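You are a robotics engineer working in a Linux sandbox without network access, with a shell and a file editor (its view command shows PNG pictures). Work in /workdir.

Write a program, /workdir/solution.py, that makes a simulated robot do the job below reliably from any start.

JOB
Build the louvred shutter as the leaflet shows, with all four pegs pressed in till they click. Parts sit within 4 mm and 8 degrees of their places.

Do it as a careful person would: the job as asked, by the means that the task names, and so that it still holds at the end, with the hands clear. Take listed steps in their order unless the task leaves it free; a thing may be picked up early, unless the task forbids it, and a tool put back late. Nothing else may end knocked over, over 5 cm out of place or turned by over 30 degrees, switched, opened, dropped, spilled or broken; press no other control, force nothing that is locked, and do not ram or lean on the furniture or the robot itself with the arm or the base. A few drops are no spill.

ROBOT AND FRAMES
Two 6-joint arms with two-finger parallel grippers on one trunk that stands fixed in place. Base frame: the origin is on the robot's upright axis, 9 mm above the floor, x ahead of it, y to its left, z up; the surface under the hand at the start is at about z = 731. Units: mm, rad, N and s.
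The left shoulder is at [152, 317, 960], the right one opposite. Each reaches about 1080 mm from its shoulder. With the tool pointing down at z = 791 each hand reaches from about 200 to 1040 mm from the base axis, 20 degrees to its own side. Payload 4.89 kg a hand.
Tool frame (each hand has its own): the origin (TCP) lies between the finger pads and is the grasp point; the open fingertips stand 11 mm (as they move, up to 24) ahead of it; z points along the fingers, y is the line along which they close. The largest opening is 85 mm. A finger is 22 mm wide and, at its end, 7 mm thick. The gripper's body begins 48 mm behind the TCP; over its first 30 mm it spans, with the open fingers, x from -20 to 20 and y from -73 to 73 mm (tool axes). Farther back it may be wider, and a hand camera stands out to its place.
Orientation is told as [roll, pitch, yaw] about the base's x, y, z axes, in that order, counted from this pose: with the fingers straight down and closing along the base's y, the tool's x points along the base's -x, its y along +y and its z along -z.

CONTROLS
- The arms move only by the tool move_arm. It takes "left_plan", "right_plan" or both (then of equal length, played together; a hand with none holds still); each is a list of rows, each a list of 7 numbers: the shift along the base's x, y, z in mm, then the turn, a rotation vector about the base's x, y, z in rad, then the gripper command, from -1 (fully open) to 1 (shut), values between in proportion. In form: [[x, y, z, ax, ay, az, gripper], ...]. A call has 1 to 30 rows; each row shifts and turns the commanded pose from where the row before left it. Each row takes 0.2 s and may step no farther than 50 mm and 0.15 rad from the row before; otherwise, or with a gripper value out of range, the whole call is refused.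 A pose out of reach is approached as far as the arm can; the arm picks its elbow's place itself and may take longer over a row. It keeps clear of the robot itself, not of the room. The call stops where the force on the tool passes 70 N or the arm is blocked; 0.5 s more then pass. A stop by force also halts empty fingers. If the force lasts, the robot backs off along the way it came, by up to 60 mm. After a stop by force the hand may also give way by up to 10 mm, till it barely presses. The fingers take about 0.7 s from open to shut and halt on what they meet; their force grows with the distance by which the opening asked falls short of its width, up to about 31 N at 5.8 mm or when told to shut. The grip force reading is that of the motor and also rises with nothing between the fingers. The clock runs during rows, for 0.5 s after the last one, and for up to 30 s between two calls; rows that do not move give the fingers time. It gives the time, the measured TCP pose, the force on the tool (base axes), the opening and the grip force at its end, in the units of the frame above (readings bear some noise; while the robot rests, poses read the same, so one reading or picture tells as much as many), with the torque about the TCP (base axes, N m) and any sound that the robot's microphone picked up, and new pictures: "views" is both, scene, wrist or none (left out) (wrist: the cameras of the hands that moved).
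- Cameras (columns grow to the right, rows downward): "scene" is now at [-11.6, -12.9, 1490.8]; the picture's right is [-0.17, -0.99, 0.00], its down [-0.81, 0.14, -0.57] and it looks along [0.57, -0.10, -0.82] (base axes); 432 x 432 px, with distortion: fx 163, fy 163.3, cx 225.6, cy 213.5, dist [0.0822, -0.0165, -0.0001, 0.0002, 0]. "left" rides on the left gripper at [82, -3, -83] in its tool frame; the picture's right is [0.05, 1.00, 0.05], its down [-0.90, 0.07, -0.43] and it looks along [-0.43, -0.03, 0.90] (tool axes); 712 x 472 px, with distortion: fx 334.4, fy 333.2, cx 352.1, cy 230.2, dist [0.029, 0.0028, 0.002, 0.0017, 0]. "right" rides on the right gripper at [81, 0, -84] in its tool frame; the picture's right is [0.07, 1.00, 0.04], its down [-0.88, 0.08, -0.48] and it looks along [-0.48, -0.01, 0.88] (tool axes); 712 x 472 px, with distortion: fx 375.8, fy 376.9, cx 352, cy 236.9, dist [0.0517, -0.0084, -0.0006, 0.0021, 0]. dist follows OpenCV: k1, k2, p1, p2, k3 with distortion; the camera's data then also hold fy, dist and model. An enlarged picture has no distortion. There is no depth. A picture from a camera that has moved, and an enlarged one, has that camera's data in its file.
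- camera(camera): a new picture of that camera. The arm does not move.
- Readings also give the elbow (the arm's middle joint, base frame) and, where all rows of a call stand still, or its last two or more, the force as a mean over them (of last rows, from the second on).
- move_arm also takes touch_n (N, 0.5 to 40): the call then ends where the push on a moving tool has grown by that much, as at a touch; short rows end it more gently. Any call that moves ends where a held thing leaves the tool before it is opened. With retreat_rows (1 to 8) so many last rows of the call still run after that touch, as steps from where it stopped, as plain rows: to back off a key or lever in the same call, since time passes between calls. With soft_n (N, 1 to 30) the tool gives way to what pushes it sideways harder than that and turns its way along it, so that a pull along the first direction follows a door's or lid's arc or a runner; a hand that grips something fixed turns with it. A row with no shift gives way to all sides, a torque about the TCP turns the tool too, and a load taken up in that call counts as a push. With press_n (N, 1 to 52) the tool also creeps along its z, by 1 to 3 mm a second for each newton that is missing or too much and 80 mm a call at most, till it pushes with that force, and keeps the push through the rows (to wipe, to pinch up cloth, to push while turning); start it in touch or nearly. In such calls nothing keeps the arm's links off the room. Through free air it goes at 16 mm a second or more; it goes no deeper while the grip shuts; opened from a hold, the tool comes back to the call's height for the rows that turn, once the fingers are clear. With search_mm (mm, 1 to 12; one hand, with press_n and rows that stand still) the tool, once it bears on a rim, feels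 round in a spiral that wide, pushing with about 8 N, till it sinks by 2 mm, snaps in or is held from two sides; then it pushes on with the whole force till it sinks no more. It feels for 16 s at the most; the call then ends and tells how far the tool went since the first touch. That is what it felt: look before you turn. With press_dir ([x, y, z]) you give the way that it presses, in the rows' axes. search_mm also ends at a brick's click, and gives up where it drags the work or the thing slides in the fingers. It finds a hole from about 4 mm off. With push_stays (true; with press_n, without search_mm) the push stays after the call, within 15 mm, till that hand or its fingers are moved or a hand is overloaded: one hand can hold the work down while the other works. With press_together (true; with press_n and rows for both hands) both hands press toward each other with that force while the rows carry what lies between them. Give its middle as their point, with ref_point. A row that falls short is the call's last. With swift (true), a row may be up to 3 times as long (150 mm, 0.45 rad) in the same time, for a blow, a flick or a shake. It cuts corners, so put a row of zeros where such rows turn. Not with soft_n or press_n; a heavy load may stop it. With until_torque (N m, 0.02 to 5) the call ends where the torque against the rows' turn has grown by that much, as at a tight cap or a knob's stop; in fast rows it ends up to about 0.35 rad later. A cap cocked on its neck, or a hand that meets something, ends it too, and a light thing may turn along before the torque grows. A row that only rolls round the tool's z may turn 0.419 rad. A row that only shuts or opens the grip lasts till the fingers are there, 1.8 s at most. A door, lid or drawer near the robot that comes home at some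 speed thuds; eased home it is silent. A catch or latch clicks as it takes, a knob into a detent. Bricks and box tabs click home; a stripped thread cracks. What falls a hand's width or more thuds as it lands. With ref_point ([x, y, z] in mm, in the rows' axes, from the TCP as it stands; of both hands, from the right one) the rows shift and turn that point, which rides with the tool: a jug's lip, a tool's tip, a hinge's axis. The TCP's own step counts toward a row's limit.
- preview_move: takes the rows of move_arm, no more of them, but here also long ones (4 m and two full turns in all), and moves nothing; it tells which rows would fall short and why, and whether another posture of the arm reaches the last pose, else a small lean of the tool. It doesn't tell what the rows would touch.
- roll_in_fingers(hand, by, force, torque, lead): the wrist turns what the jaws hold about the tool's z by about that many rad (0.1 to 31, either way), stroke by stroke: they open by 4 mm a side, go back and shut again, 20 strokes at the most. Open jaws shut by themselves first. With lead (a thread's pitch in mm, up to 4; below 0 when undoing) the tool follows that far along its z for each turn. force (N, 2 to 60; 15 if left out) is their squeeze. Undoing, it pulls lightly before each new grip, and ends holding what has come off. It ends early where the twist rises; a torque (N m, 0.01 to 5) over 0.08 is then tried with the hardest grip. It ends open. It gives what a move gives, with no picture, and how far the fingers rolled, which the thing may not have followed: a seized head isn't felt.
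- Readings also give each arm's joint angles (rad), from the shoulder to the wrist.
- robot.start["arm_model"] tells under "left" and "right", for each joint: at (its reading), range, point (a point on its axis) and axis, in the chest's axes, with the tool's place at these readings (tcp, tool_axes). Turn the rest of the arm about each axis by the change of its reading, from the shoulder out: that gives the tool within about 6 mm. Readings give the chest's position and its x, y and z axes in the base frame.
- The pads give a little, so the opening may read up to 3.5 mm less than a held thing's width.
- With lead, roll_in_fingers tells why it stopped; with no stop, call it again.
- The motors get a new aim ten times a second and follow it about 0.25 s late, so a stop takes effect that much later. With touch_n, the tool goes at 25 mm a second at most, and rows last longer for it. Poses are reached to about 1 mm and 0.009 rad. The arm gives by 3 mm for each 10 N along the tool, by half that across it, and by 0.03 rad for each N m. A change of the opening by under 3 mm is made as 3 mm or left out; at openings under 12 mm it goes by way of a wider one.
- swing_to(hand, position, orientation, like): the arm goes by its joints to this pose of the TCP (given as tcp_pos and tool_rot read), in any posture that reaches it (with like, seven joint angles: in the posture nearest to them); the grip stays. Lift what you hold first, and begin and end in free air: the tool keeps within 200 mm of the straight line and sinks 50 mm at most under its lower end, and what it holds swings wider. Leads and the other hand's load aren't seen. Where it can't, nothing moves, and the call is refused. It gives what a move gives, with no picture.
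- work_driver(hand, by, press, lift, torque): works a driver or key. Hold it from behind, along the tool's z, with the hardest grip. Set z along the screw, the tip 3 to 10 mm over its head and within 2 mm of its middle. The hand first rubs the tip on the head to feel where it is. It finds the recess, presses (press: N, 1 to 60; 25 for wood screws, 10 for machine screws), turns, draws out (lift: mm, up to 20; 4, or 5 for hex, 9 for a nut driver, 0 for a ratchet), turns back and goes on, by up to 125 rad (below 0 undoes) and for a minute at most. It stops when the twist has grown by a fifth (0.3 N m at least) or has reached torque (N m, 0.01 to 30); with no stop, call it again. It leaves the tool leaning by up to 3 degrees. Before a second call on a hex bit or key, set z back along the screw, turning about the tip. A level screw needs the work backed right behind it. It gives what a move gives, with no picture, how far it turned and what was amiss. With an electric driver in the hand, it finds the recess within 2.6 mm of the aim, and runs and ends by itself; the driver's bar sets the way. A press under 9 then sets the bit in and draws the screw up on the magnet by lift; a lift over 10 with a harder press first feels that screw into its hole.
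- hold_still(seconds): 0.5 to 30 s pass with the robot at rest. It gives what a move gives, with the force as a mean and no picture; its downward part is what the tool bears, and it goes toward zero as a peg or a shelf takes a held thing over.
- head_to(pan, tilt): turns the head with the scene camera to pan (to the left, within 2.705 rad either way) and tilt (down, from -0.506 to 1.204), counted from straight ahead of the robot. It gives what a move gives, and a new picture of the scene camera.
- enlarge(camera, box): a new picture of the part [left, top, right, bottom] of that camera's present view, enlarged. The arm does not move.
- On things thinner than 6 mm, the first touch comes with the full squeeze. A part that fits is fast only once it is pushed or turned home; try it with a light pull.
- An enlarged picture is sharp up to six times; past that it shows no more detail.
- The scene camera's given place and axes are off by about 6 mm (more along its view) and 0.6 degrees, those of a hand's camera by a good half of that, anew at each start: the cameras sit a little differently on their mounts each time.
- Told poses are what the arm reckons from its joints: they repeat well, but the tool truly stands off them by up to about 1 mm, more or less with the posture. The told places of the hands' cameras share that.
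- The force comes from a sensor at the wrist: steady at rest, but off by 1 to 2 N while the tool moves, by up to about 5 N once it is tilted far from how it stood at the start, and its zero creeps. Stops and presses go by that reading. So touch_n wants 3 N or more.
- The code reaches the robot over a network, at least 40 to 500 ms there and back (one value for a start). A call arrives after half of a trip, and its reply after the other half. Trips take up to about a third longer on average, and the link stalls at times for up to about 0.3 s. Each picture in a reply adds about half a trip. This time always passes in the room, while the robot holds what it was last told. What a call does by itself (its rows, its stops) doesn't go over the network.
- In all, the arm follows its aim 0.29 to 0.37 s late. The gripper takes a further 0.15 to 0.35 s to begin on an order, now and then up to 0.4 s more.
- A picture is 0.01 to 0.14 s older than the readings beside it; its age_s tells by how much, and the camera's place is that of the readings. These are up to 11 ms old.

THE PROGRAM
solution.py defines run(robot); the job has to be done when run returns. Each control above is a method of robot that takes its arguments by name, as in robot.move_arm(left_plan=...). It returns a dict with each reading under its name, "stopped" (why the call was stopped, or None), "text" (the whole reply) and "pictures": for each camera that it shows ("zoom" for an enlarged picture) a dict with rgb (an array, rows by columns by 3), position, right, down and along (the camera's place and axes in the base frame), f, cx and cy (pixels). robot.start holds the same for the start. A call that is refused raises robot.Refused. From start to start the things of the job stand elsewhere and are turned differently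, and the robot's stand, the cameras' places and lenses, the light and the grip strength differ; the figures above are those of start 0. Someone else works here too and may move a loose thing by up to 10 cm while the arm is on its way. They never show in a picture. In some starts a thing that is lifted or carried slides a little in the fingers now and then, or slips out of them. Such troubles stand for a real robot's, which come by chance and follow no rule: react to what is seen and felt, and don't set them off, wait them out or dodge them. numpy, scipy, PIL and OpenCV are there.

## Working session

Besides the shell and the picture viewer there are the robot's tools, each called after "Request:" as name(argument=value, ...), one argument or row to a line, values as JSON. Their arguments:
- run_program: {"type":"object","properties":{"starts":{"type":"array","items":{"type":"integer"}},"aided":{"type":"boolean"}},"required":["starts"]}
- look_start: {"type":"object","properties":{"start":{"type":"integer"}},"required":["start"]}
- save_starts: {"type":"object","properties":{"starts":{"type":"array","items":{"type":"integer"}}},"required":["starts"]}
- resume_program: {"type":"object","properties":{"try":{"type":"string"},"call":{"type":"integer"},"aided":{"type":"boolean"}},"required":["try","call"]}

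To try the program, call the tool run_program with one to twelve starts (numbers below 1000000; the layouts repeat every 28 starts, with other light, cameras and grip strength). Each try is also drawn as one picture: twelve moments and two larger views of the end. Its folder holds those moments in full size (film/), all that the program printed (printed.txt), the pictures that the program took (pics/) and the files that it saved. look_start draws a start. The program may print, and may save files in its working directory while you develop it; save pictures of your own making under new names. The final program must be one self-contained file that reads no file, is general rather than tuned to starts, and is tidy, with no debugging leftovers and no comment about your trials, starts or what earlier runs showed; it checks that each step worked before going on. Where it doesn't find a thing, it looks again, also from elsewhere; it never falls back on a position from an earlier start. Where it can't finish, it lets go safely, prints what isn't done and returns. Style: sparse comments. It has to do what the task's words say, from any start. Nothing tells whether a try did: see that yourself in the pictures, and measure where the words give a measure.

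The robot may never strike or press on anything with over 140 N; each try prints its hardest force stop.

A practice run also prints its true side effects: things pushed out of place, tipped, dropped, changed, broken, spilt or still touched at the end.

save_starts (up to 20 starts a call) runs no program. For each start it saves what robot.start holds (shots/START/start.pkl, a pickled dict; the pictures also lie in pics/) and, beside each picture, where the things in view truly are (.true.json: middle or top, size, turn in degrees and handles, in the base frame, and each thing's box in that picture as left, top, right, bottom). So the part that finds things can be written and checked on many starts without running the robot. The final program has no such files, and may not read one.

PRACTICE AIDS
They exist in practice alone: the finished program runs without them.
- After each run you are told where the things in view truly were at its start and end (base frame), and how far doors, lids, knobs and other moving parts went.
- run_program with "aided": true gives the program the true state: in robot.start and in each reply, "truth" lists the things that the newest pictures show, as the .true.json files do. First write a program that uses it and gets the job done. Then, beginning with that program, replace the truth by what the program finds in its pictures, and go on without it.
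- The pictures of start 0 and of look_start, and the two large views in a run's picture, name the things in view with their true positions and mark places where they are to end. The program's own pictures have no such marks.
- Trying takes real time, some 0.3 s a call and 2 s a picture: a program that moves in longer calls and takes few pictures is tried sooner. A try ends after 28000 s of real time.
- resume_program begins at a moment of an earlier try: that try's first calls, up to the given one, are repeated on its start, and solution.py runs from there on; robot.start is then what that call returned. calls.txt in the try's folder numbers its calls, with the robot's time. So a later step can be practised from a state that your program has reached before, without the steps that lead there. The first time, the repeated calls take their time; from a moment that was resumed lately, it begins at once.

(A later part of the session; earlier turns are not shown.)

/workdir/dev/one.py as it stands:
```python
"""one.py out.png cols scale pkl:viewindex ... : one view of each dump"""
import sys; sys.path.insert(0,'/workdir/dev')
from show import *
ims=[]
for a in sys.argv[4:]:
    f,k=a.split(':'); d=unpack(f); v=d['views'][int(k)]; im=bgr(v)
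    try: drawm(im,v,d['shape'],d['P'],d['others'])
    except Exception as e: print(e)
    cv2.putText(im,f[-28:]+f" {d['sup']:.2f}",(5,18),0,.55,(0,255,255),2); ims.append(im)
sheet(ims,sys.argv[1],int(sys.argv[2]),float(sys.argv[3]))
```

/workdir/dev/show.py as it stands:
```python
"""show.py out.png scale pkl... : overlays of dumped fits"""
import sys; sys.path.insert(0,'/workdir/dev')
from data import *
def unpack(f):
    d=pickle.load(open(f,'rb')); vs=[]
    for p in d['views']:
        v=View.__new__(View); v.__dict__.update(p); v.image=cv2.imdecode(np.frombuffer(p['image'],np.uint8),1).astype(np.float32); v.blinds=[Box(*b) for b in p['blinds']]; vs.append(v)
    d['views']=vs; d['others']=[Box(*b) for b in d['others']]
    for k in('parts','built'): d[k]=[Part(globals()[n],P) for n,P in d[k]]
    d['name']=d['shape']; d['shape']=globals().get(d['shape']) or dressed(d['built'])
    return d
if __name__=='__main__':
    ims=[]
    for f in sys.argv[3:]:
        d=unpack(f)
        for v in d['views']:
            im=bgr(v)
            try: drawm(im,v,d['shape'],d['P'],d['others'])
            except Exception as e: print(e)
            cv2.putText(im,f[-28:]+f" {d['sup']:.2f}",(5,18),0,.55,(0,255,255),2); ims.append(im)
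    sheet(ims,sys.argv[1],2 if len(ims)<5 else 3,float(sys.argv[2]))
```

View /workdir/v/a.png

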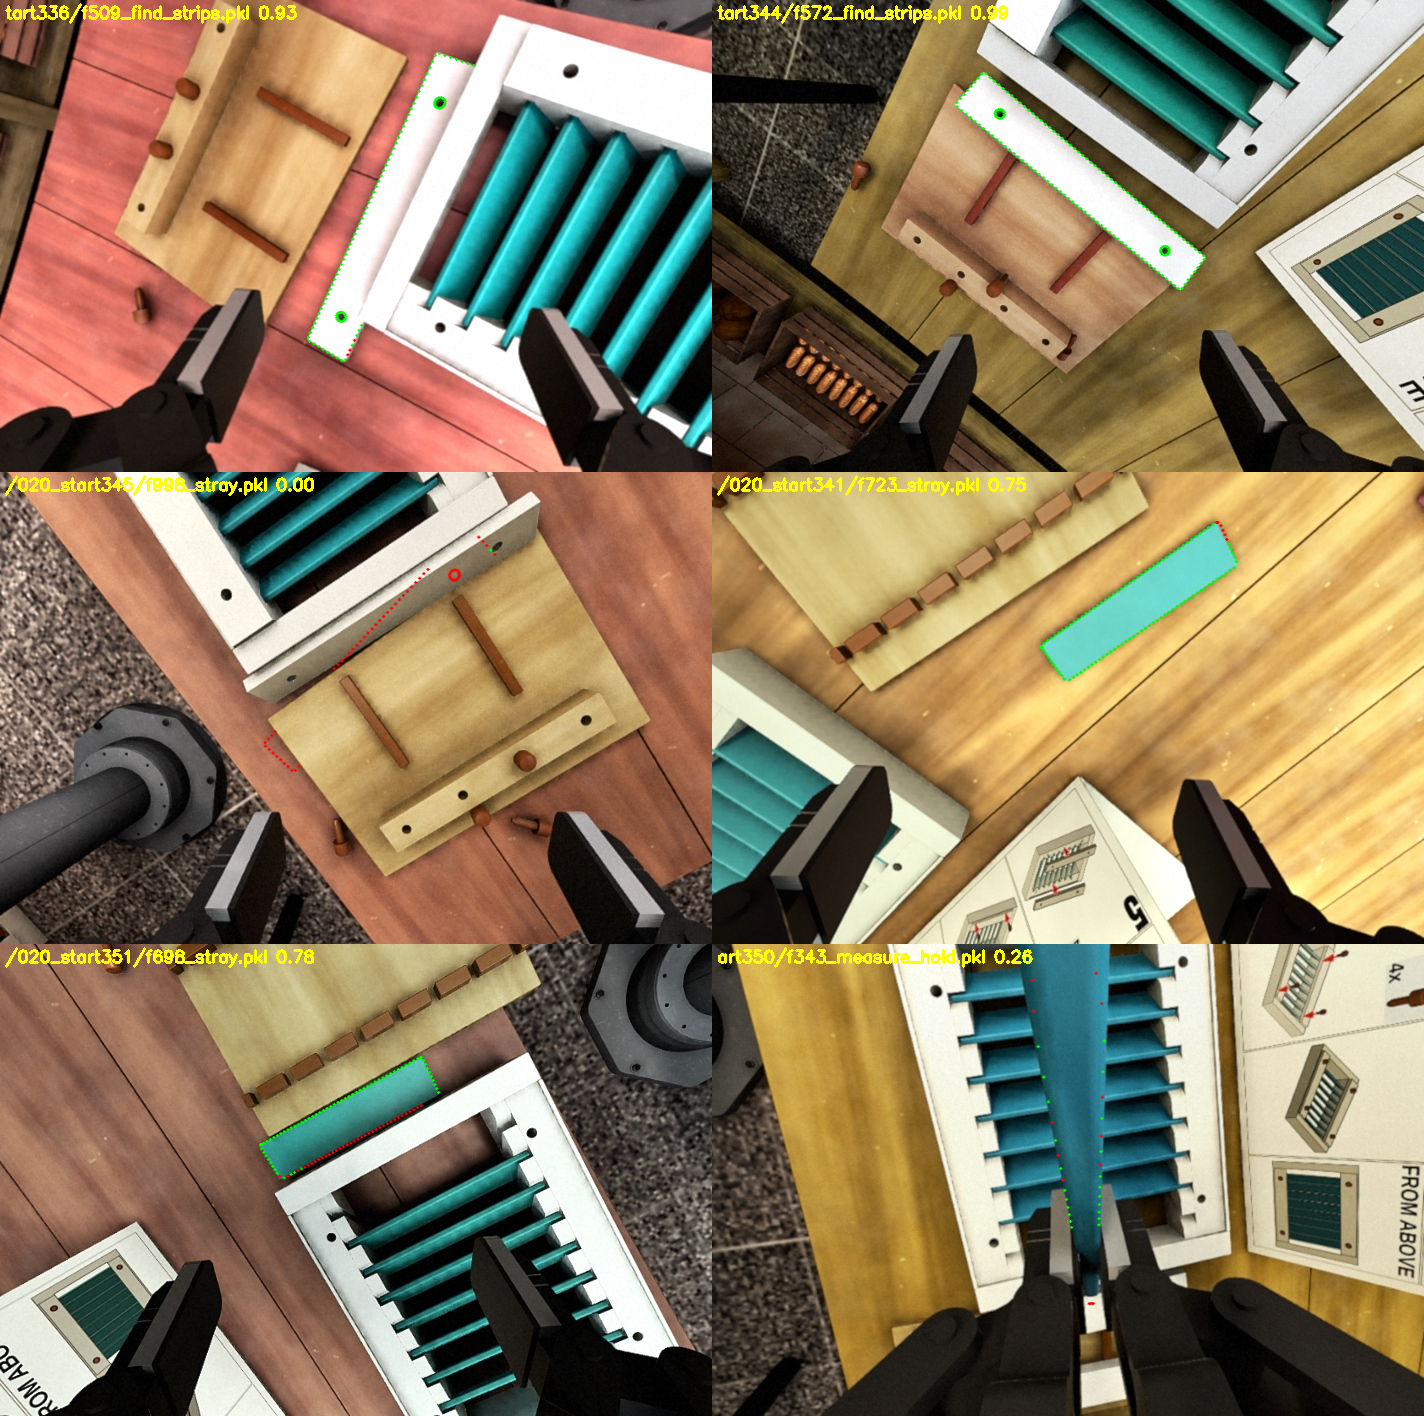

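```bash
cd /workdir && grep -vE "fit_frame|sitting|find_board" runs/020_start341/log.txt | tail -75 | cut -c1-190
```

```text
[475 1135s r1525] jaws right 0 -> 35.9 at [771.2  13.3 806.1] tilt 2 cam [-1.  -0.1 -0. ]
[476 1138s r1530] jaws right 46 -> 46.4 at [771.2  13.1 806.3] tilt 2 cam [-1.  -0.1 -0. ]
[476 1138s r1530] SETBACK grip the grip missed
[500 1190s r1595]   fit stray SLAT 0.01 d [0. 0. 0.] r[0. 0. 0.] true [-11.   -9.1  21.9]
[500 1190s r1595] stray none
[510 1215s r1632]   fit stray SLAT 0.68 d [20.   8.7  3.5] r[-56.8  83.9  50.4] true [ 0.7  0.2 -0.6]
[510 1215s r1632] stray [809.5 450.6 752.7] r[-56.8  83.9  50.4]
[510 1215s r1632] find SLAT missing 0 [809 451 753]
[510 1215s r1633] plan_pick left [809.5 450.6 752.7] grasp 215 [23.9 27.5  0. ] w40 tilt 41 cam [ 0.7 -0.2  0.6]
[515 1235s r1648]   fit pick SLAT 0.86 d [-0.6 -0.7  0.8] r[ 0.1 -0.3  0.1] true [-0.2  0.5 -1.4]
[517 1240s r1652] feel left [-1.3  0.4 -0.8] F[-2.   0.6  3.4]
[518 1242s r1654] jaws left 0 -> 0.0 at [837.  444.9 779.6] tilt 41 cam [ 0.7 -0.2  0.6]
[519 1245s r1657] jaws left 46 -> 46.0 at [836.9 444.9 779.1] tilt 41 cam [ 0.7 -0.2  0.6]
[519 1245s r1657] SETBACK grip the grip missed
[543 1297s r1718]   fit stray SLAT 0.01 d [0. 0. 0.] r[0. 0. 0.] true [-11.   -8.3  21.9]
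[543 1297s r1718] stray none
[553 1321s r1749]   fit stray SLAT 0.87 d [18.6  5.   3.2] r[ 79.6  65.9 -75.6] true [ 0.4 -0.6 -0.1]
[553 1321s r1749] stray [803.6 425.8 752.3] r[ 79.6  65.9 -75.6]
[553 1321s r1749] find SLAT missing 0 [804 426 752]
[558 1343s r1767] feel left [-0.2  0.3 -0.2] F[-1.4  0.5  1.5]
[559 1345s r1769] jaws left 0 -> 12.0 at [695.8 285.2 783.9] tilt 0 cam [-0.2 -1.  -0. ]
[560 1348s r1774] feel left [-0.4  0.1  0. ] F[ 1.1 -0.1  1.6]
[561 1350s r1775] jaws left 24 -> 23.6 at [657.  293.3 783.9] tilt 0 cam [-0.2 -1.  -0. ]
[562 1352s r1777] haul RACK [-39.1   8.2   0. ] -> [-38.7   8.1   0. ]
[562 1352s r1777] SETBACK plan_pick no slat can be gripped
[585 1399s r1841]   fit stray SLAT 0.01 d [0. 0. 0.] r[0. 0. 0.] true [-11.   -9.8  21.9]
[585 1399s r1841] stray none
[595 1426s r1876]   fit stray SLAT 0.79 d [19.2  9.2  3.2] r[ 77.2  64.7 -77.3] true [ 0.3 -1.1  0.3]
[595 1426s r1876] stray [804.2 427.1 752.3] r[ 77.2  64.7 -77.3]
[595 1426s r1876] find SLAT missing 0 [804 427 752]
[595 1426s r1876] plan_pick left [804.2 427.1 752.3] grasp 247 [20.6 70.   0. ] w40 tilt 1 cam [ 1.  -0.2 -0. ]
[599 1438s r1886]   fit pick SLAT 0.85 d [-0.8 -1.5  1. ] r[-0.1 -0.3 -0.6] true [ 0.5  0.4 -1.3]
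[601 1444s r1889] feel left [-0.   0.3  0.4] F[-1.  -0.4  1.4]
[602 1446s r1891] jaws left 0 -> 40.1 at [871.7 415.  772. ] tilt 0 cam [ 1.  -0.2  0. ]
[603 1448s r1895] plan_handover [650.    0.  879.1] r[-75.8 -96.5 -18.7] (np.int64(2), np.int64(133))
[604 1455s r1903]   ! left stopped in row 25 (left hand): the held thing left the tool; the commanded pose is now the measured one ['heard: thud'] F [-0.7, 0.6, 0.9] op 0.0
[604 1455s r1903] SETBACK play a part slipped from the fingers
[627 1500s r1963]   fit stray SLAT 0.72 d [57.3 66.3  4.2] r[-4.9 97.9  3.3] true [ 1.4 -1.  -1.1]
[627 1500s r1963] stray [897.2 350.2 753.3] r[-4.9 97.9  3.3]
[627 1500s r1963] find SLAT missing 0 [897 350 753]
[627 1500s r1964] plan_pick left [897.2 350.2 753.3] grasp 236 [24.5 12.2  0. ] w40 tilt 22 cam [ 0.1 -0.9  0.3]
[631 1513s r1973]   fit pick SLAT 0.77 d [-1.3 -0.5  0. ] r[0.2 1.1 0. ] true [-0.1  1.5 -1.2]
[633 1518s r1976] feel left [-0.2 -0.6  0.3] F[-1.6 -0.4  1.5]
[634 1521s r1979] jaws left 0 -> 0.0 at [901.8 339.4 780.5] tilt 22 cam [ 0.1 -0.9  0.4]
[635 1523s r1981] jaws left 46 -> 46.0 at [901.8 339.5 780.9] tilt 22 cam [ 0.1 -0.9  0.4]
[635 1523s r1981] SETBACK grip the grip missed
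[659 1570s r2038]   fit stray SLAT 0.76 d [41.  65.1  4.5] r[ 1.5 98.2 -2.5] true [ 1.7 -1.  -0.6]
[659 1570s r2038] stray [880.9 349.  753.6] r[ 1.5 98.2 -2.5]
[659 1570s r2038] find SLAT missing 0 [881 349 754]
[659 1570s r2038] plan_pick left [880.9 349.  753.6] grasp 236 [24.5 12.2  0. ] w40 tilt 22 cam [ 0.  -0.9  0.4]
[663 1582s r2048]   fit pick SLAT 0.81 d [-1.3 -0.6 -0. ] r[ 0.2 -0.6  0.2] true [-0.4  1.7 -0.6]
[665 1588s r2052] feel left [ 0.4 -0.3  0. ] F[-1.3 -0.6  1.4]
[666 1590s r2055] jaws left 0 -> 0.0 at [885.1 337.3 780.6] tilt 22 cam [ 0.  -0.9  0.3]
[667 1593s r2057] jaws left 46 -> 45.6 at [885.1 337.3 780.3] tilt 22 cam [ 0.  -0.9  0.3]
[667 1593s r2057] SETBACK grip the grip missed
[691 1646s r2125]   fit stray SLAT 0.77 d [24.2 66.3  3.1] r[ 5.8 84.2 -7.3] true [ 0.2 -1.2  0.1]
[691 1646s r2125] stray [864.1 350.2 752.2] r[ 5.8 84.2 -7.3]
[691 1646s r2125] find SLAT missing 0 [864 350 752]
[696 1664s r2139] feel left [-0.2 -0.2  0.5] F[-0.8 -0.3  1.9]
[697 1666s r2141] jaws left 0 -> 12.0 at [656.2 293.2 784. ] tilt 0 cam [-0.2 -1.   0. ]
[698 1669s r2146] feel left [0.1 0.3 0. ] F[-0.4 -1.6  1.8]
[699 1671s r2148] jaws left 24 -> 23.6 at [616.9 301.2 784. ] tilt 0 cam [-0.2 -1.   0. ]
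[700 1673s r2149] haul RACK [-39.1   8.2   0. ] -> [-77.9  16.    0. ]
[700 1673s r2149] SETBACK plan_pick no slat can be gripped
[723 1720s r2207]   fit stray SLAT 0.75 d [25.3 66.5  3.5] r[ 6.9 97.4 -7. ] true [ 0.7 -1.6 -0.9]
[723 1720s r2207] stray [865.2 350.4 752.6] r[ 6.9 97.4 -7. ]
[723 1720s r2207] find SLAT missing 0 [865 350 753]
[723 1720s r2207] plan_pick left [865.2 350.4 752.6] grasp 287 [23.9 62.5  0. ] w40 tilt 40 cam [-0.2 -0.8 -0.6]
[728 1738s r2222]   fit pick SLAT 0.80 d [-1.3 -0.7 -0.6] r[0.1 2.7 0.3] true [ 0.6  2.3 -0.3]
[730 1743s r2225] feel left [-1.  -0.4  0.7] F[-0.6 -1.   1.1]
[731 1745s r2228]   ! left stopped in row 1 (left hand): the held thing left the tool; the commanded pose is now the measured one  F [-0.2, -0.7, 2.5] op 0.0
[731 1745s r2228] jaws left 0 -> 0.0 at [858.7 288.3 779.6] tilt 40 cam [-0.2 -0.7 -0.6]
[732 1747s r2229] jaws left 46 -> 46.0 at [858.7 288.3 779.6] tilt 40 cam [-0.2 -0.7 -0.6]
[732 1747s r2229] SETBACK grip the grip missed
[734 1753s r2233] end
```

```bash
cd /workdir && grep -vE "fit_frame|sitting|find_board" runs/020_start350/log.txt | tail -42 | cut -c1-190; grep -n "not where" runs/020_start350/log.txt | head -3
```

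```text
[213 399s r537] plan_pick right [812.9 266.4 779.3] grasp 145 [  0.  -28.4  34.5] w6 tilt 30 cam [-0.8 -0.2 -0.5]
[218 417s r552]   fit pick SLAT 0.29 d [-1.5 -7.5  0.4] r[0.  2.8 0.7] true [0.5 2.6 9.4]
[218 417s r552] SETBACK pick the slat is not where it was
[229 434s r585] find SLAT missing 0 [813 267 779]
[229 434s r586] plan_pick right [813.1 266.7 779.3] grasp 159 [  0.  -31.4  33.6] w6 tilt 40 cam [-0.7 -0.2 -0.6]
[234 452s r600]   fit pick SLAT 0.28 d [-1.7 -0.9  0.6] r[0.2 3.4 0.7] true [ 0.8 -4.2  9.2]
[234 452s r600] SETBACK pick the slat is not where it was
[245 472s r630] find SLAT missing 0 [813 267 779]
[245 472s r630] plan_pick right [812.8 266.7 779.3] grasp 145 [  0.  -28.4  34.5] w6 tilt 30 cam [-0.8 -0.2 -0.5]
[250 490s r645]   fit pick SLAT 0.27 d [-1.1 -1.8  0.7] r[0.  2.  0.4] true [ 0.5 -3.1  9.1]
[250 490s r645] SETBACK pick the slat is not where it was
[261 508s r670] find SLAT missing 0 [813 266 779]
[261 508s r670] plan_pick right [813.  266.5 779.3] grasp 145 [  0.  -28.4  34.5] w6 tilt 30 cam [-0.8 -0.2 -0.5]
[266 524s r684]   fit pick SLAT 0.29 d [-2.1 -0.4  0.4] r[0.1 3.2 0.5] true [ 1.  -4.5  9.4]
[266 524s r684] SETBACK pick the slat is not where it was
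[277 542s r712] find SLAT missing 0 [812 266 779]
[277 542s r712] plan_pick right [811.6 265.7 779.3] grasp 159 [  0.  -31.4  33.6] w6 tilt 40 cam [-0.7 -0.2 -0.6]
[282 559s r726]   fit pick SLAT 0.29 d [-2.7  0.6  0.4] r[0.2 3.7 0.9] true [ 1.  -4.   9.4]
[282 559s r726] SETBACK pick the slat is not where it was
[293 580s r756] find SLAT missing 0 [813 266 779]
[293 580s r756] plan_pick right [812.7 266.3 779.3] grasp 145 [  0.  -28.4  34.5] w6 tilt 30 cam [-0.8 -0.2 -0.5]
[298 596s r771]   fit pick SLAT 0.29 d [-1.6 -7.4  0.6] r[-0.   2.6  0.6] true [0.6 2.8 9.2]
[298 596s r771] SETBACK pick the slat is not where it was
[309 614s r800] find SLAT missing 0 [815 267 779]
[309 614s r801] plan_pick right [814.5 267.3 779.3] grasp 161 [  0.  -11.4  33.6] w6 tilt 40 cam [-0.7 -0.2 -0.6]
[314 632s r818]   fit pick SLAT 0.26 d [-0.8 -8.4  0.3] r[0.2 3.  0.4] true [0.3 1.7 9.5]
[314 632s r818] SETBACK pick the slat is not where it was
[325 653s r855] find SLAT missing 0 [849 275 779]
[325 653s r856] plan_pick right [849.3 274.7 779.3] grasp 159 [  0.  -31.4  33.6] w6 tilt 40 cam [-0.7 -0.2 -0.6]
[330 674s r873]   fit pick SLAT 0.49 d [-1.8 10.9  0.5] r[0.3 4.  0.4] true [  0.7 -53.    9.5]
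[332 679s r877] feel left [0.4 0.4 0.5] F[-1.6 -0.9 -1.8]
[333 681s r879] jaws right 0 -> 6.1 at [828.7 269.4 812.8] tilt 40 cam [-0.8 -0.1 -0.6]
[335 682s r882]   fit check_hold SLAT 0.30 d [0.8 0.  2.5] r[-1.  -8.3  0.5] true [ -0.3 -53.2   6.6]
[337 687s r894]   fit measure_hold SLAT 0.30 d [ -0.1 -39.2  11.7] r[-11.4  -0.2  -0.2] true [  0.2 -23.8   0.1]
[337 687s r894] SETBACK bring the part does not show in the fingers
[341 698s r911]   fit check_hold SLAT 0.23 d [0.3 0.4 2.3] r[-1.2 -6.   0.3] true [  0.9 -52.9   6.3]
[343 704s r923]   fit measure_hold SLAT 0.26 d [ -0.2 -29.3   9.1] r[-10.4  -0.4  -0. ] true [  1.1 -33.4   1. ]
[343 704s r923] SETBACK bring the part does not show in the fingers
[345 716s r938]   ! right stopped in row 11 (right hand): touch  F [-1.2, -0.5, 1.3] op 6.1
[345 716s r938] feel left [  -0.8   -0.4 -101.1] F[-1.2 -0.5  1.3] load [ 15.7 -35.3  56.7]
[346 717s r941] jaws right 16 -> 16.0 at [854.8 -80.1 850.4] tilt 19 cam [-0.3  0.9  0.3]
[349 731s r951] end
140:[218 417s r552] SETBACK pick the slat is not where it was
149:[234 452s r600] SETBACK pick the slat is not where it was
158:[250 490s r645] SETBACK pick the slat is not where it was
```

```bash
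cd /workdir && for s in 338 352 342 340 351; do echo "=== $s"; grep -E "SETBACK|DROP|plan_pick" runs/020_start$s/log.txt | grep -B1 -E "SETBACK|DROP" | grep -vE "^--|let go for" | cut -c1-130 | head -22; done; echo === 349; grep -B7 "met something" runs/020_start349/log.txt | cut -c1-170 | head -20
```

```text
=== 338
[62 121s r168] plan_pick right [ 833.4 -363.7  769.9] grasp 102 [  0.  -20.   22.2] w6 tilt 0 cam [-0.2 -1.   0. ]
[72 145s r192] DROP SLAT [ 843.5 -324.7  179.7]
[141 308s r426] plan_pick right [ 727.2 -336.7  770. ] grasp 102 [  0.  -20.   22.2] w6 tilt 3 cam [-0.2 -1.  -0. ]
[151 331s r450] DROP SLAT [ 794.8 -227.9  182.4]
[174 374s r512] plan_pick right [ 784.6 -279.   781.2] grasp 270 [20.  26.2  0. ] w40 tilt 24 cam [ 0.9  0.5 -0.1]
[184 414s r551] DROP SLAT [ 787.8 -176.1  100.5]
[261 587s r808] plan_pick right [ 692.  -328.3  769.9] grasp 102 [  0.  -20.   22.2] w6 tilt 5 cam [-0.2 -1.   0. ]
[271 609s r832] DROP SLAT [ 751.3 -252.8  113.4]
[294 650s r910] plan_pick right [ 795.6 -354.8  770. ] grasp 114 [  0.  -45.7  23.8] w6 tilt 11 cam [-0.2 -1.  -0.2]
[298 671s r926] SETBACK pick the slat is not where it was
[345 782s r1099] plan_pick right [ 824.8 -333.3  767.6] grasp 252 [17.6 20.   0. ] w40 tilt 17 cam [-0.2 -1.  -0.1]
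[353 798s r1123] SETBACK grip the grip missed
[488 1100s r1559] plan_pick left [929.2 268.8 765.2] grasp 249 [56.7  4.5 23.9] w40 tilt 24 cam [ 0.3  0.9 -0.3]
[497 1119s r1578] SETBACK grip the grip missed
[511 1144s r1606] plan_pick left [943.4 263.1 765.7] grasp 249 [56.7  4.5 23.9] w40 tilt 24 cam [ 0.4  0.8 -0.3]
[520 1166s r1628] SETBACK grip the grip missed
[618 1376s r1941] plan_pick left [837.9 318.9 757.8] grasp 284 [ 19.    0.  -14.1] w8 tilt 8 cam [-0.9  0.4 -0.1]
[626 1397s r1959] DROP PEG [838.8 319.8  49. ]
=== 352
[84 179s r269] plan_pick right [ 748.8 -339.8  775.3] grasp 104 [ 0.   0.  22.2] w6 tilt 1 cam [ 0.1 -1.   0. ]
[92 200s r287] DROP SLAT [ 749.7 -339.3   59.3]
[185 406s r555] plan_pick right [ 891.8 -319.3  775.4] grasp 104 [ 0.   0.  22.2] w6 tilt 0 cam [ 0.1 -1.  -0. ]
[208 455s r616] SETBACK plan_pick no slat can be gripped
[238 525s r703] SETBACK plan_pick no slat can be gripped
[268 592s r797] SETBACK plan_pick no slat can be gripped
[314 698s r938] plan_pick right [ 654.3 -352.9  776.6] grasp 252 [17.6 20.   0. ] w40 tilt 12 cam [ 0.1 -1.   0. ]
[322 715s r955] SETBACK grip the grip missed
[395 880s r1187] plan_pick left [802.2 331.1 768.9] grasp 78 [15.   0.  21.6] w40 tilt 0 cam [0. 1. 0.]
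[405 902s r1208] DROP STRIP [814.  285.2 107.8]
[424 937s r1255] plan_pick left [880.6 307.8 769.2] grasp 78 [15.   0.  21.6] w40 tilt 1 cam [-0.  1.  0.]
[434 962s r1278] DROP STRIP [880.  301.6  83.6]
[523 1141s r1542] plan_pick left [715.5 335.7 773.2] grasp 12 [ 2.1  0.  32.8] w16 tilt 10 cam [-1.   0.  -0.2]
[536 1180s r1576] SETBACK bring the frame does not show where it was
[592 1326s r1834] plan_pick left [741.6 280.  775.6] grasp 10 [ 0.   0.  31.3] w16 tilt 0 cam [ 0. -1.  0.]
[601 1355s r1861] DROP PEG [742.  280.8  69.2]
[648 1460s r2036] plan_pick right [ 827.  -448.6  754. ] grasp 196 [23.3  0.  26.2] w16 tilt 21 cam [ 1.   0.1 -0.2]
[657 1485s r2062] SETBACK grip the grip missed
[672 1518s r2105] plan_pick right [ 821.  -444.9  753.7] grasp 196 [23.3  0.  26.2] w16 tilt 19 cam [ 0.9  0.3 -0.2]
[680 1537s r2120] SETBACK grip the grip missed
[695 1571s r2157] plan_pick right [ 820.5 -443.7  753.6] grasp 196 [23.3  0.  26.2] w16 tilt 20 cam [ 0.9  0.3 -0.2]
[703 1592s r2173] SETBACK grip the grip missed
=== 342
[41 80s r125] plan_pick left [735.8 410.9 766.9] grasp 76 [ 0.   1.6 24.5] w6 tilt 20 cam [0.9 0.3 0.3]
[51 110s r152] DROP SLAT [755.9 351.6 176.2]
[74 153s r232] plan_pick left [724.  444.9 766.9] grasp 132 [ 0.  -1.6 24.5] w6 tilt 20 cam [-0.9 -0.3 -0.3]
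[84 190s r264] SETBACK play a part slipped from the fingers
[161 368s r517] plan_pick left [747.4 376.9 766.9] grasp 62 [ 0.   2.6 24.5] w6 tilt 30 cam [0.8 0.3 0.5]
[169 387s r536] SETBACK play a part slipped from the fingers
[180 406s r581] plan_pick left [746.9 380.2 766.9] grasp 62 [ 0.   2.6 24.5] w6 tilt 30 cam [0.8 0.3 0.5]
[188 432s r603] DROP SLAT [747.  379.9  68.8]
[265 593s r809] plan_pick right [793.8 243.3 766.9] grasp 130 [  0.  -21.6  24.5] w6 tilt 20 cam [-0.9 -0.3 -0.3]
[273 611s r827] SETBACK play a part slipped from the fingers
[316 704s r959] plan_pick right [806.4 208.1 766.9] grasp 131 [  0.  -25.3  34.5] w6 tilt 21 cam [-0.9 -0.3 -0.3]
[326 724s r981] DROP SLAT [835.7  70.7 166.4]
[351 773s r1072] plan_pick right [821.7  65.7 779.3] grasp 103 [  0.  -20.   32.2] w6 tilt 56 cam [ 0.9 -0.1  0.3]
[375 844s r1162] SETBACK fill the slat does not sit in its place
[499 1116s r1522] plan_pick right [ 851.1 -260.7  761.1] grasp 251 [31.2 -2.4 22.8] w40 tilt 21 cam [-0.8 -0.4 -0.3]
[509 1136s r1543] DROP STRIP [862.4 -89.4 105.7]
[639 1449s r2021] plan_pick right [ 879.9 -391.3  767.3] grasp 10 [ 0.   0.  31.3] w16 tilt 0 cam [-1.  -0.3  0. ]
[650 1478s r2050] DROP PEG [ 798.1 -207.3   97.6]
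=== 340
[130 297s r389] plan_pick right [819.4   8.1 767.4] grasp 118 [ 0.  -0.7 23.8] w6 tilt 10 cam [-0.9  0.3 -0.2]
[140 321s r410] DROP SLAT [820.  -91.9 107. ]
[186 426s r533] plan_pick right [808.6 -25.7 767.4] grasp 104 [ 0.   0.  22.2] w6 tilt 0 cam [ 1.  -0.3 -0. ]
[194 443s r549] DROP SLAT [809.  -26.7  59.5]
[217 488s r623] plan_pick right [810.7 -26.6 767.4] grasp 104 [ 0.   0.  22.2] w6 tilt 1 cam [ 1.  -0.3 -0. ]
[251 583s r722] SETBACK plan_pick no slat can be gripped
[296 705s r873] SETBACK plan_pick no slat can be gripped
[390 925s r1178] plan_pick right [ 699.8 -525.1  761.4] grasp 80 [ 0.   0.  21.6] w40 tilt 0 cam [-0.9  0.4 -0. ]
[400 947s r1199] SETBACK travel stopped in row 1 (right hand): the held thing left the tool; the commanded pose is now the measure
[401 950s r1202] SETBACK play a part slipped from the fingers
[511 1189s r1575] plan_pick right [ 560.5 -420.3  744.6] grasp 84 [23.4 -3.1 24. ] w16 tilt 27 cam [ 0.3  0.8 -0.4]
[521 1220s r1603] DROP PEG [ 615.8 -372.3  100.4]
[804 1913s r2398] plan_pick right [ 680.2 -957.7  774.4] grasp 222 [ -9.8   0.  -30.6] w8 tilt 40 cam [-0.5  0.5 -0.6]
[812 1937s r2415] SETBACK grip the grip missed
[945 2257s r2724] plan_pick right [ 608.9 -646.3  767.6] grasp 12 [ 2.1  0.  32.8] w16 tilt 10 cam [-0.5 -0.9 -0.2]
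[1105 2664s r3151] SETBACK plan_pick no peg was found
[1120 2697s r3187] plan_pick right [ 694.9 -967.7  773.6] grasp 18 [ 9.8  0.  32.7] w16 tilt 41 cam [ 0.7 -0.2  0.7]
[1128 2717s r3201] SETBACK grip the grip missed
[1156 2781s r3273] plan_pick right [ 785.4 -427.1  780. ] grasp 244 [ 22.8  -3.  -16.9] w8 tilt 10 cam [-1.   0.3 -0.1]
[1160 2792s r3282] SETBACK pick the peg is not where it was
[1297 3150s r3622] SETBACK plan_pick no peg was found
[1384 3386s r3862] plan_pick right [ 608.5 -859.8  761.4] grasp 10 [ 0.   0.  31.3] w16 tilt 0 cam [1.  0.3 0. ]
=== 351
[41 72s r123] plan_pick right [ 948.4 -172.5  775.4] grasp 130 [  0.  -21.6  24.5] w6 tilt 20 cam [ 0.  -0.9 -0.3]
[51 100s r148] DROP SLAT [ 947.7 -163.8  105.9]
[164 320s r448] plan_pick right [ 840.7 -178.1  775.4] grasp 104 [ 0.   0.  22.2] w6 tilt 1 cam [ 0. -1.  0.]
[194 376s r516] SETBACK plan_pick no slat can be gripped
[224 438s r593] SETBACK plan_pick no slat can be gripped
[245 471s r645] plan_pick right [ 946.1 -192.6  775.4] grasp 76 [ 0.   1.6 24.5] w6 tilt 20 cam [-0.   0.9  0.3]
[277 540s r723] SETBACK plan_pick no slat can be gripped
[310 612s r815] plan_pick right [ 877.8 -203.6  775.4] grasp 105 [ 0.   0.  32.2] w6 tilt 5 cam [ 0. -1.  0.]
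[321 640s r844] DROP SLAT [835.1 -81.7  99.1]
[346 688s r951] plan_pick right [ 855.  -197.3  774. ] grasp 252 [17.6 20.   0. ] w40 tilt 8 cam [ 0. -1. -0.]
[377 762s r1042] SETBACK plan_pick no slat can be gripped
[413 836s r1155] SETBACK plan_pick no slat can be gripped
[449 925s r1271] SETBACK plan_pick no slat can be gripped
[485 1012s r1377] SETBACK plan_pick no slat can be gripped
[521 1099s r1495] SETBACK plan_pick no slat can be gripped
[557 1180s r1594] SETBACK plan_pick no slat can be gripped
[592 1267s r1702] SETBACK plan_pick no slat can be gripped
[628 1355s r1805] SETBACK plan_pick no slat can be gripped
[663 1442s r1920] SETBACK plan_pick no slat can be gripped
[698 1528s r2021] SETBACK plan_pick no slat can be gripped
=== 349
[357 702s r993]   fit pick STRIP 0.96 d [-0.1 -0.4  0.7] r[-0.3  0.  -0. ] true [ 0.3  0.6 -0.8]
[359 706s r997]   ! right stopped in row 8 (right hand): touch  F [-0.4, 2.0, 1.2] op 58.1
[359 706s r997] feel left [  0.6  -1.2 -14.3] F[-0.4  2.   1.2]
[361 710s r1001]   ! right stopped in row 8 (right hand): touch  F [0.2, 0.4, 0.8] op 58.1
[361 710s r1001] feel left [ -0.    0.3 -14. ] F[0.2 0.4 0.8]
[363 714s r1004]   ! right stopped in row 6 (right hand): touch  F [-0.7, 1.4, 0.9] op 58.1
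[363 714s r1004] feel left [ -0.4  -0.7 -18.9] F[-0.7  1.4  0.9]
[363 714s r1004] SETBACK grip the fingers met something
--
[381 749s r1045]   fit pick STRIP 0.87 d [-0.1 -0.3  0.1] r[1.5 0.1 0. ] true [ 0.5  0.4 -0.5]
[383 754s r1049]   ! right stopped in row 8 (right hand): touch  F [-0.4, 0.7, 0.9] op 58.1
[383 754s r1049] feel left [  0.4  -0.5 -13.9] F[-0.4  0.7  0.9]
[385 758s r1053]   ! right stopped in row 8 (right hand): touch  F [0.0, 0.6, 0.1] op 58.1
[385 758s r1053] feel left [ -0.2  -0.3 -13.1] F[0.  0.6 0.1]
[387 762s r1057]   ! right stopped in row 7 (right hand): touch  F [-0.7, 1.1, 0.7] op 58.1
[387 762s r1057] feel left [  0.2  -0.3 -18.4] F[-0.7  1.1  0.7]
[387 762s r1057] SETBACK grip the fingers met something
--
[405 800s r1105]   fit pick STRIP 0.96 d [ 0.2 -0.3  0.5] r[ 0.2 -0.  -0. ] true [ 0.2  0.5 -1. ]
[407 804s r1108]   ! right stopped in row 8 (right hand): touch  F [-0.6, 2.0, 1.4] op 58.1
```

```bash
cd /workdir && R=runs/020_start; grep -E "plan_pick|check_tray|find STRIP" ${R}349/log.txt | sed -n 9,24p | cut -c1-150; sed -n '/^\[648 /,/^\[657 /p' ${R}352/log.txt | cut -c1-150;  sed -n '/^\[488 /,/^\[497 /p' ${R}338/log.txt | cut -c1-150; python3 dev/one.py v/a.png 2 1 ${R}349/f357_pick.pkl:0 ${R}349/f357_pick.pkl:1 $(ls ${R}352/f65?_pick.pkl):0 $(ls ${R}338/f49?_pick.pkl):0
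```

```text
[213 413s r599] plan_pick left [707.8 436.3 763.7] grasp 172 [  0.  -22.4  22. ] w6 tilt 50 cam [-0.6 -0.1 -0.8]
[232 449s r649] plan_pick left [744.1 260.5 763.6] grasp 172 [  0.  -22.4  22. ] w6 tilt 50 cam [-0.6 -0.1 -0.8]
[251 484s r689] plan_pick left [744.  260.6 763.6] grasp 170 [  0.  -47.4  22. ] w6 tilt 50 cam [-0.6 -0.1 -0.8]
[272 525s r740] plan_pick left [716.6 438.1 763.7] grasp 187 [  0.  -36.7  29.6] w6 tilt 60 cam [-0.5 -0.1 -0.9]
[329 649s r916]   fit check_tray KNOB 0.95 d [ 0.2  0.3 -0.9] r[ 0. -0. -0.] 
[329 649s r916]   fit check_tray KNOB 0.40 d [ 1.  -1.9 -0.5] r[0.  0.1 0. ] 
[329 649s r916]   fit check_tray KNOB 0.31 d [-0.   1.1 -0.9] r[-0. -0.  0.] 
[329 649s r916]   fit check_tray KNOB 0.27 d [ 1.4  0.3 -0.2] r[-0.   0.1  0. ] 
[329 649s r916]   fit check_tray KNOB 0.21 d [-0.1 -0.5 -0.3] r[-0.  0. -0.] 
[329 649s r916]   fit check_tray KNOB 0.22 d [-1.2 -2.2 -0. ] r[ 0. -0.  0.] 
[329 649s r916]   fit check_tray KNOB 0.21 d [-1.4 -2.1  0.4] r[ 0. -0.  0.] 
[329 649s r917]   fit check_tray KNOB 0.15 d [-1.3  0.3 -0. ] r[-0. -0.  0.] 
[329 649s r917]   fit check_tray KNOB 0.17 d [-0.5 -0.8  1. ] r[ 0.1 -0.   0. ] 
[329 649s r917]   fit check_tray KNOB 0.18 d [-0.1 -1.  -0.6] r[ 0. -0.  0.] 
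[333 657s r930]   fit check_tray KNOB 0.94 d [ 0.3  0.2 -1. ] r[ 0. -0.  0.] 
[333 657s r930]   fit check_tray KNOB 0.57 d [-0.2 -1.1 -1.2] r[0. 0. 0.] 
[648 1460s r2030] fill DONE 13
[648 1460s r2036] plan_pick right [ 827.  -448.6  754. ] grasp 196 [23.3  0.  26.2] w16 tilt 21 cam [ 1.   0.1 -0.2]
[653 1476s r2052]   fit pick PEG 0.94 d [-0.3  0.2 -0.8] r[-0.1 -0.6 -0. ] true [-0.9 -0.5 -0.1]
[655 1481s r2056] feel left [-0.5  0.2  0.2] F[ 1.1 -1.3  1.4]
[656 1483s r2059]   ! right stopped in row 1 (right hand): the held thing left the tool; the commanded pose is now the measured one  F [1.2, -0.5, 0.9
[656 1483s r2059] jaws right 0 -> 0.0 at [ 854.2 -453.8  780. ] tilt 21 cam [ 1.   0.1 -0.3]
[657 1485s r2062] jaws right 22 -> 22.1 at [ 854.2 -453.8  780. ] tilt 21 cam [ 1.   0.1 -0.3]
[488 1100s r1558]   fit fit_frame WORK 0.99 d [ 1.1 -0.7  0.8] r[-0.  -0.  -0.1] 
[488 1100s r1558]   fit sitting LAID_STRIP 0.96 d [ 0.9 -0.   0.5] r[-0.  -0.   0.1] 
[488 1100s r1558] fill DONE 9
[488 1100s r1559] plan_pick left [929.2 268.8 765.2] grasp 249 [56.7  4.5 23.9] w40 tilt 24 cam [ 0.3  0.9 -0.3]
[493 1110s r1568]   fit pick STRIP 0.96 d [ 0.2 -0.8 -0. ] r[-0.7  0.1 -0.1] true [ 0.1  0.2 -0.2]
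[495 1115s r1571] feel left [-0.5 -0.3 -0.1] F[ 0.4  1.7 -0.5]
[496 1117s r1575] jaws left 0 -> 0.0 at [942.1 325.3 795.7] tilt 25 cam [ 0.3  0.9 -0.3]
[497 1119s r1578] jaws left 46 -> 45.9 at [941.9 325.5 795.7] tilt 25 cam [ 0.3  0.9 -0.3]
```

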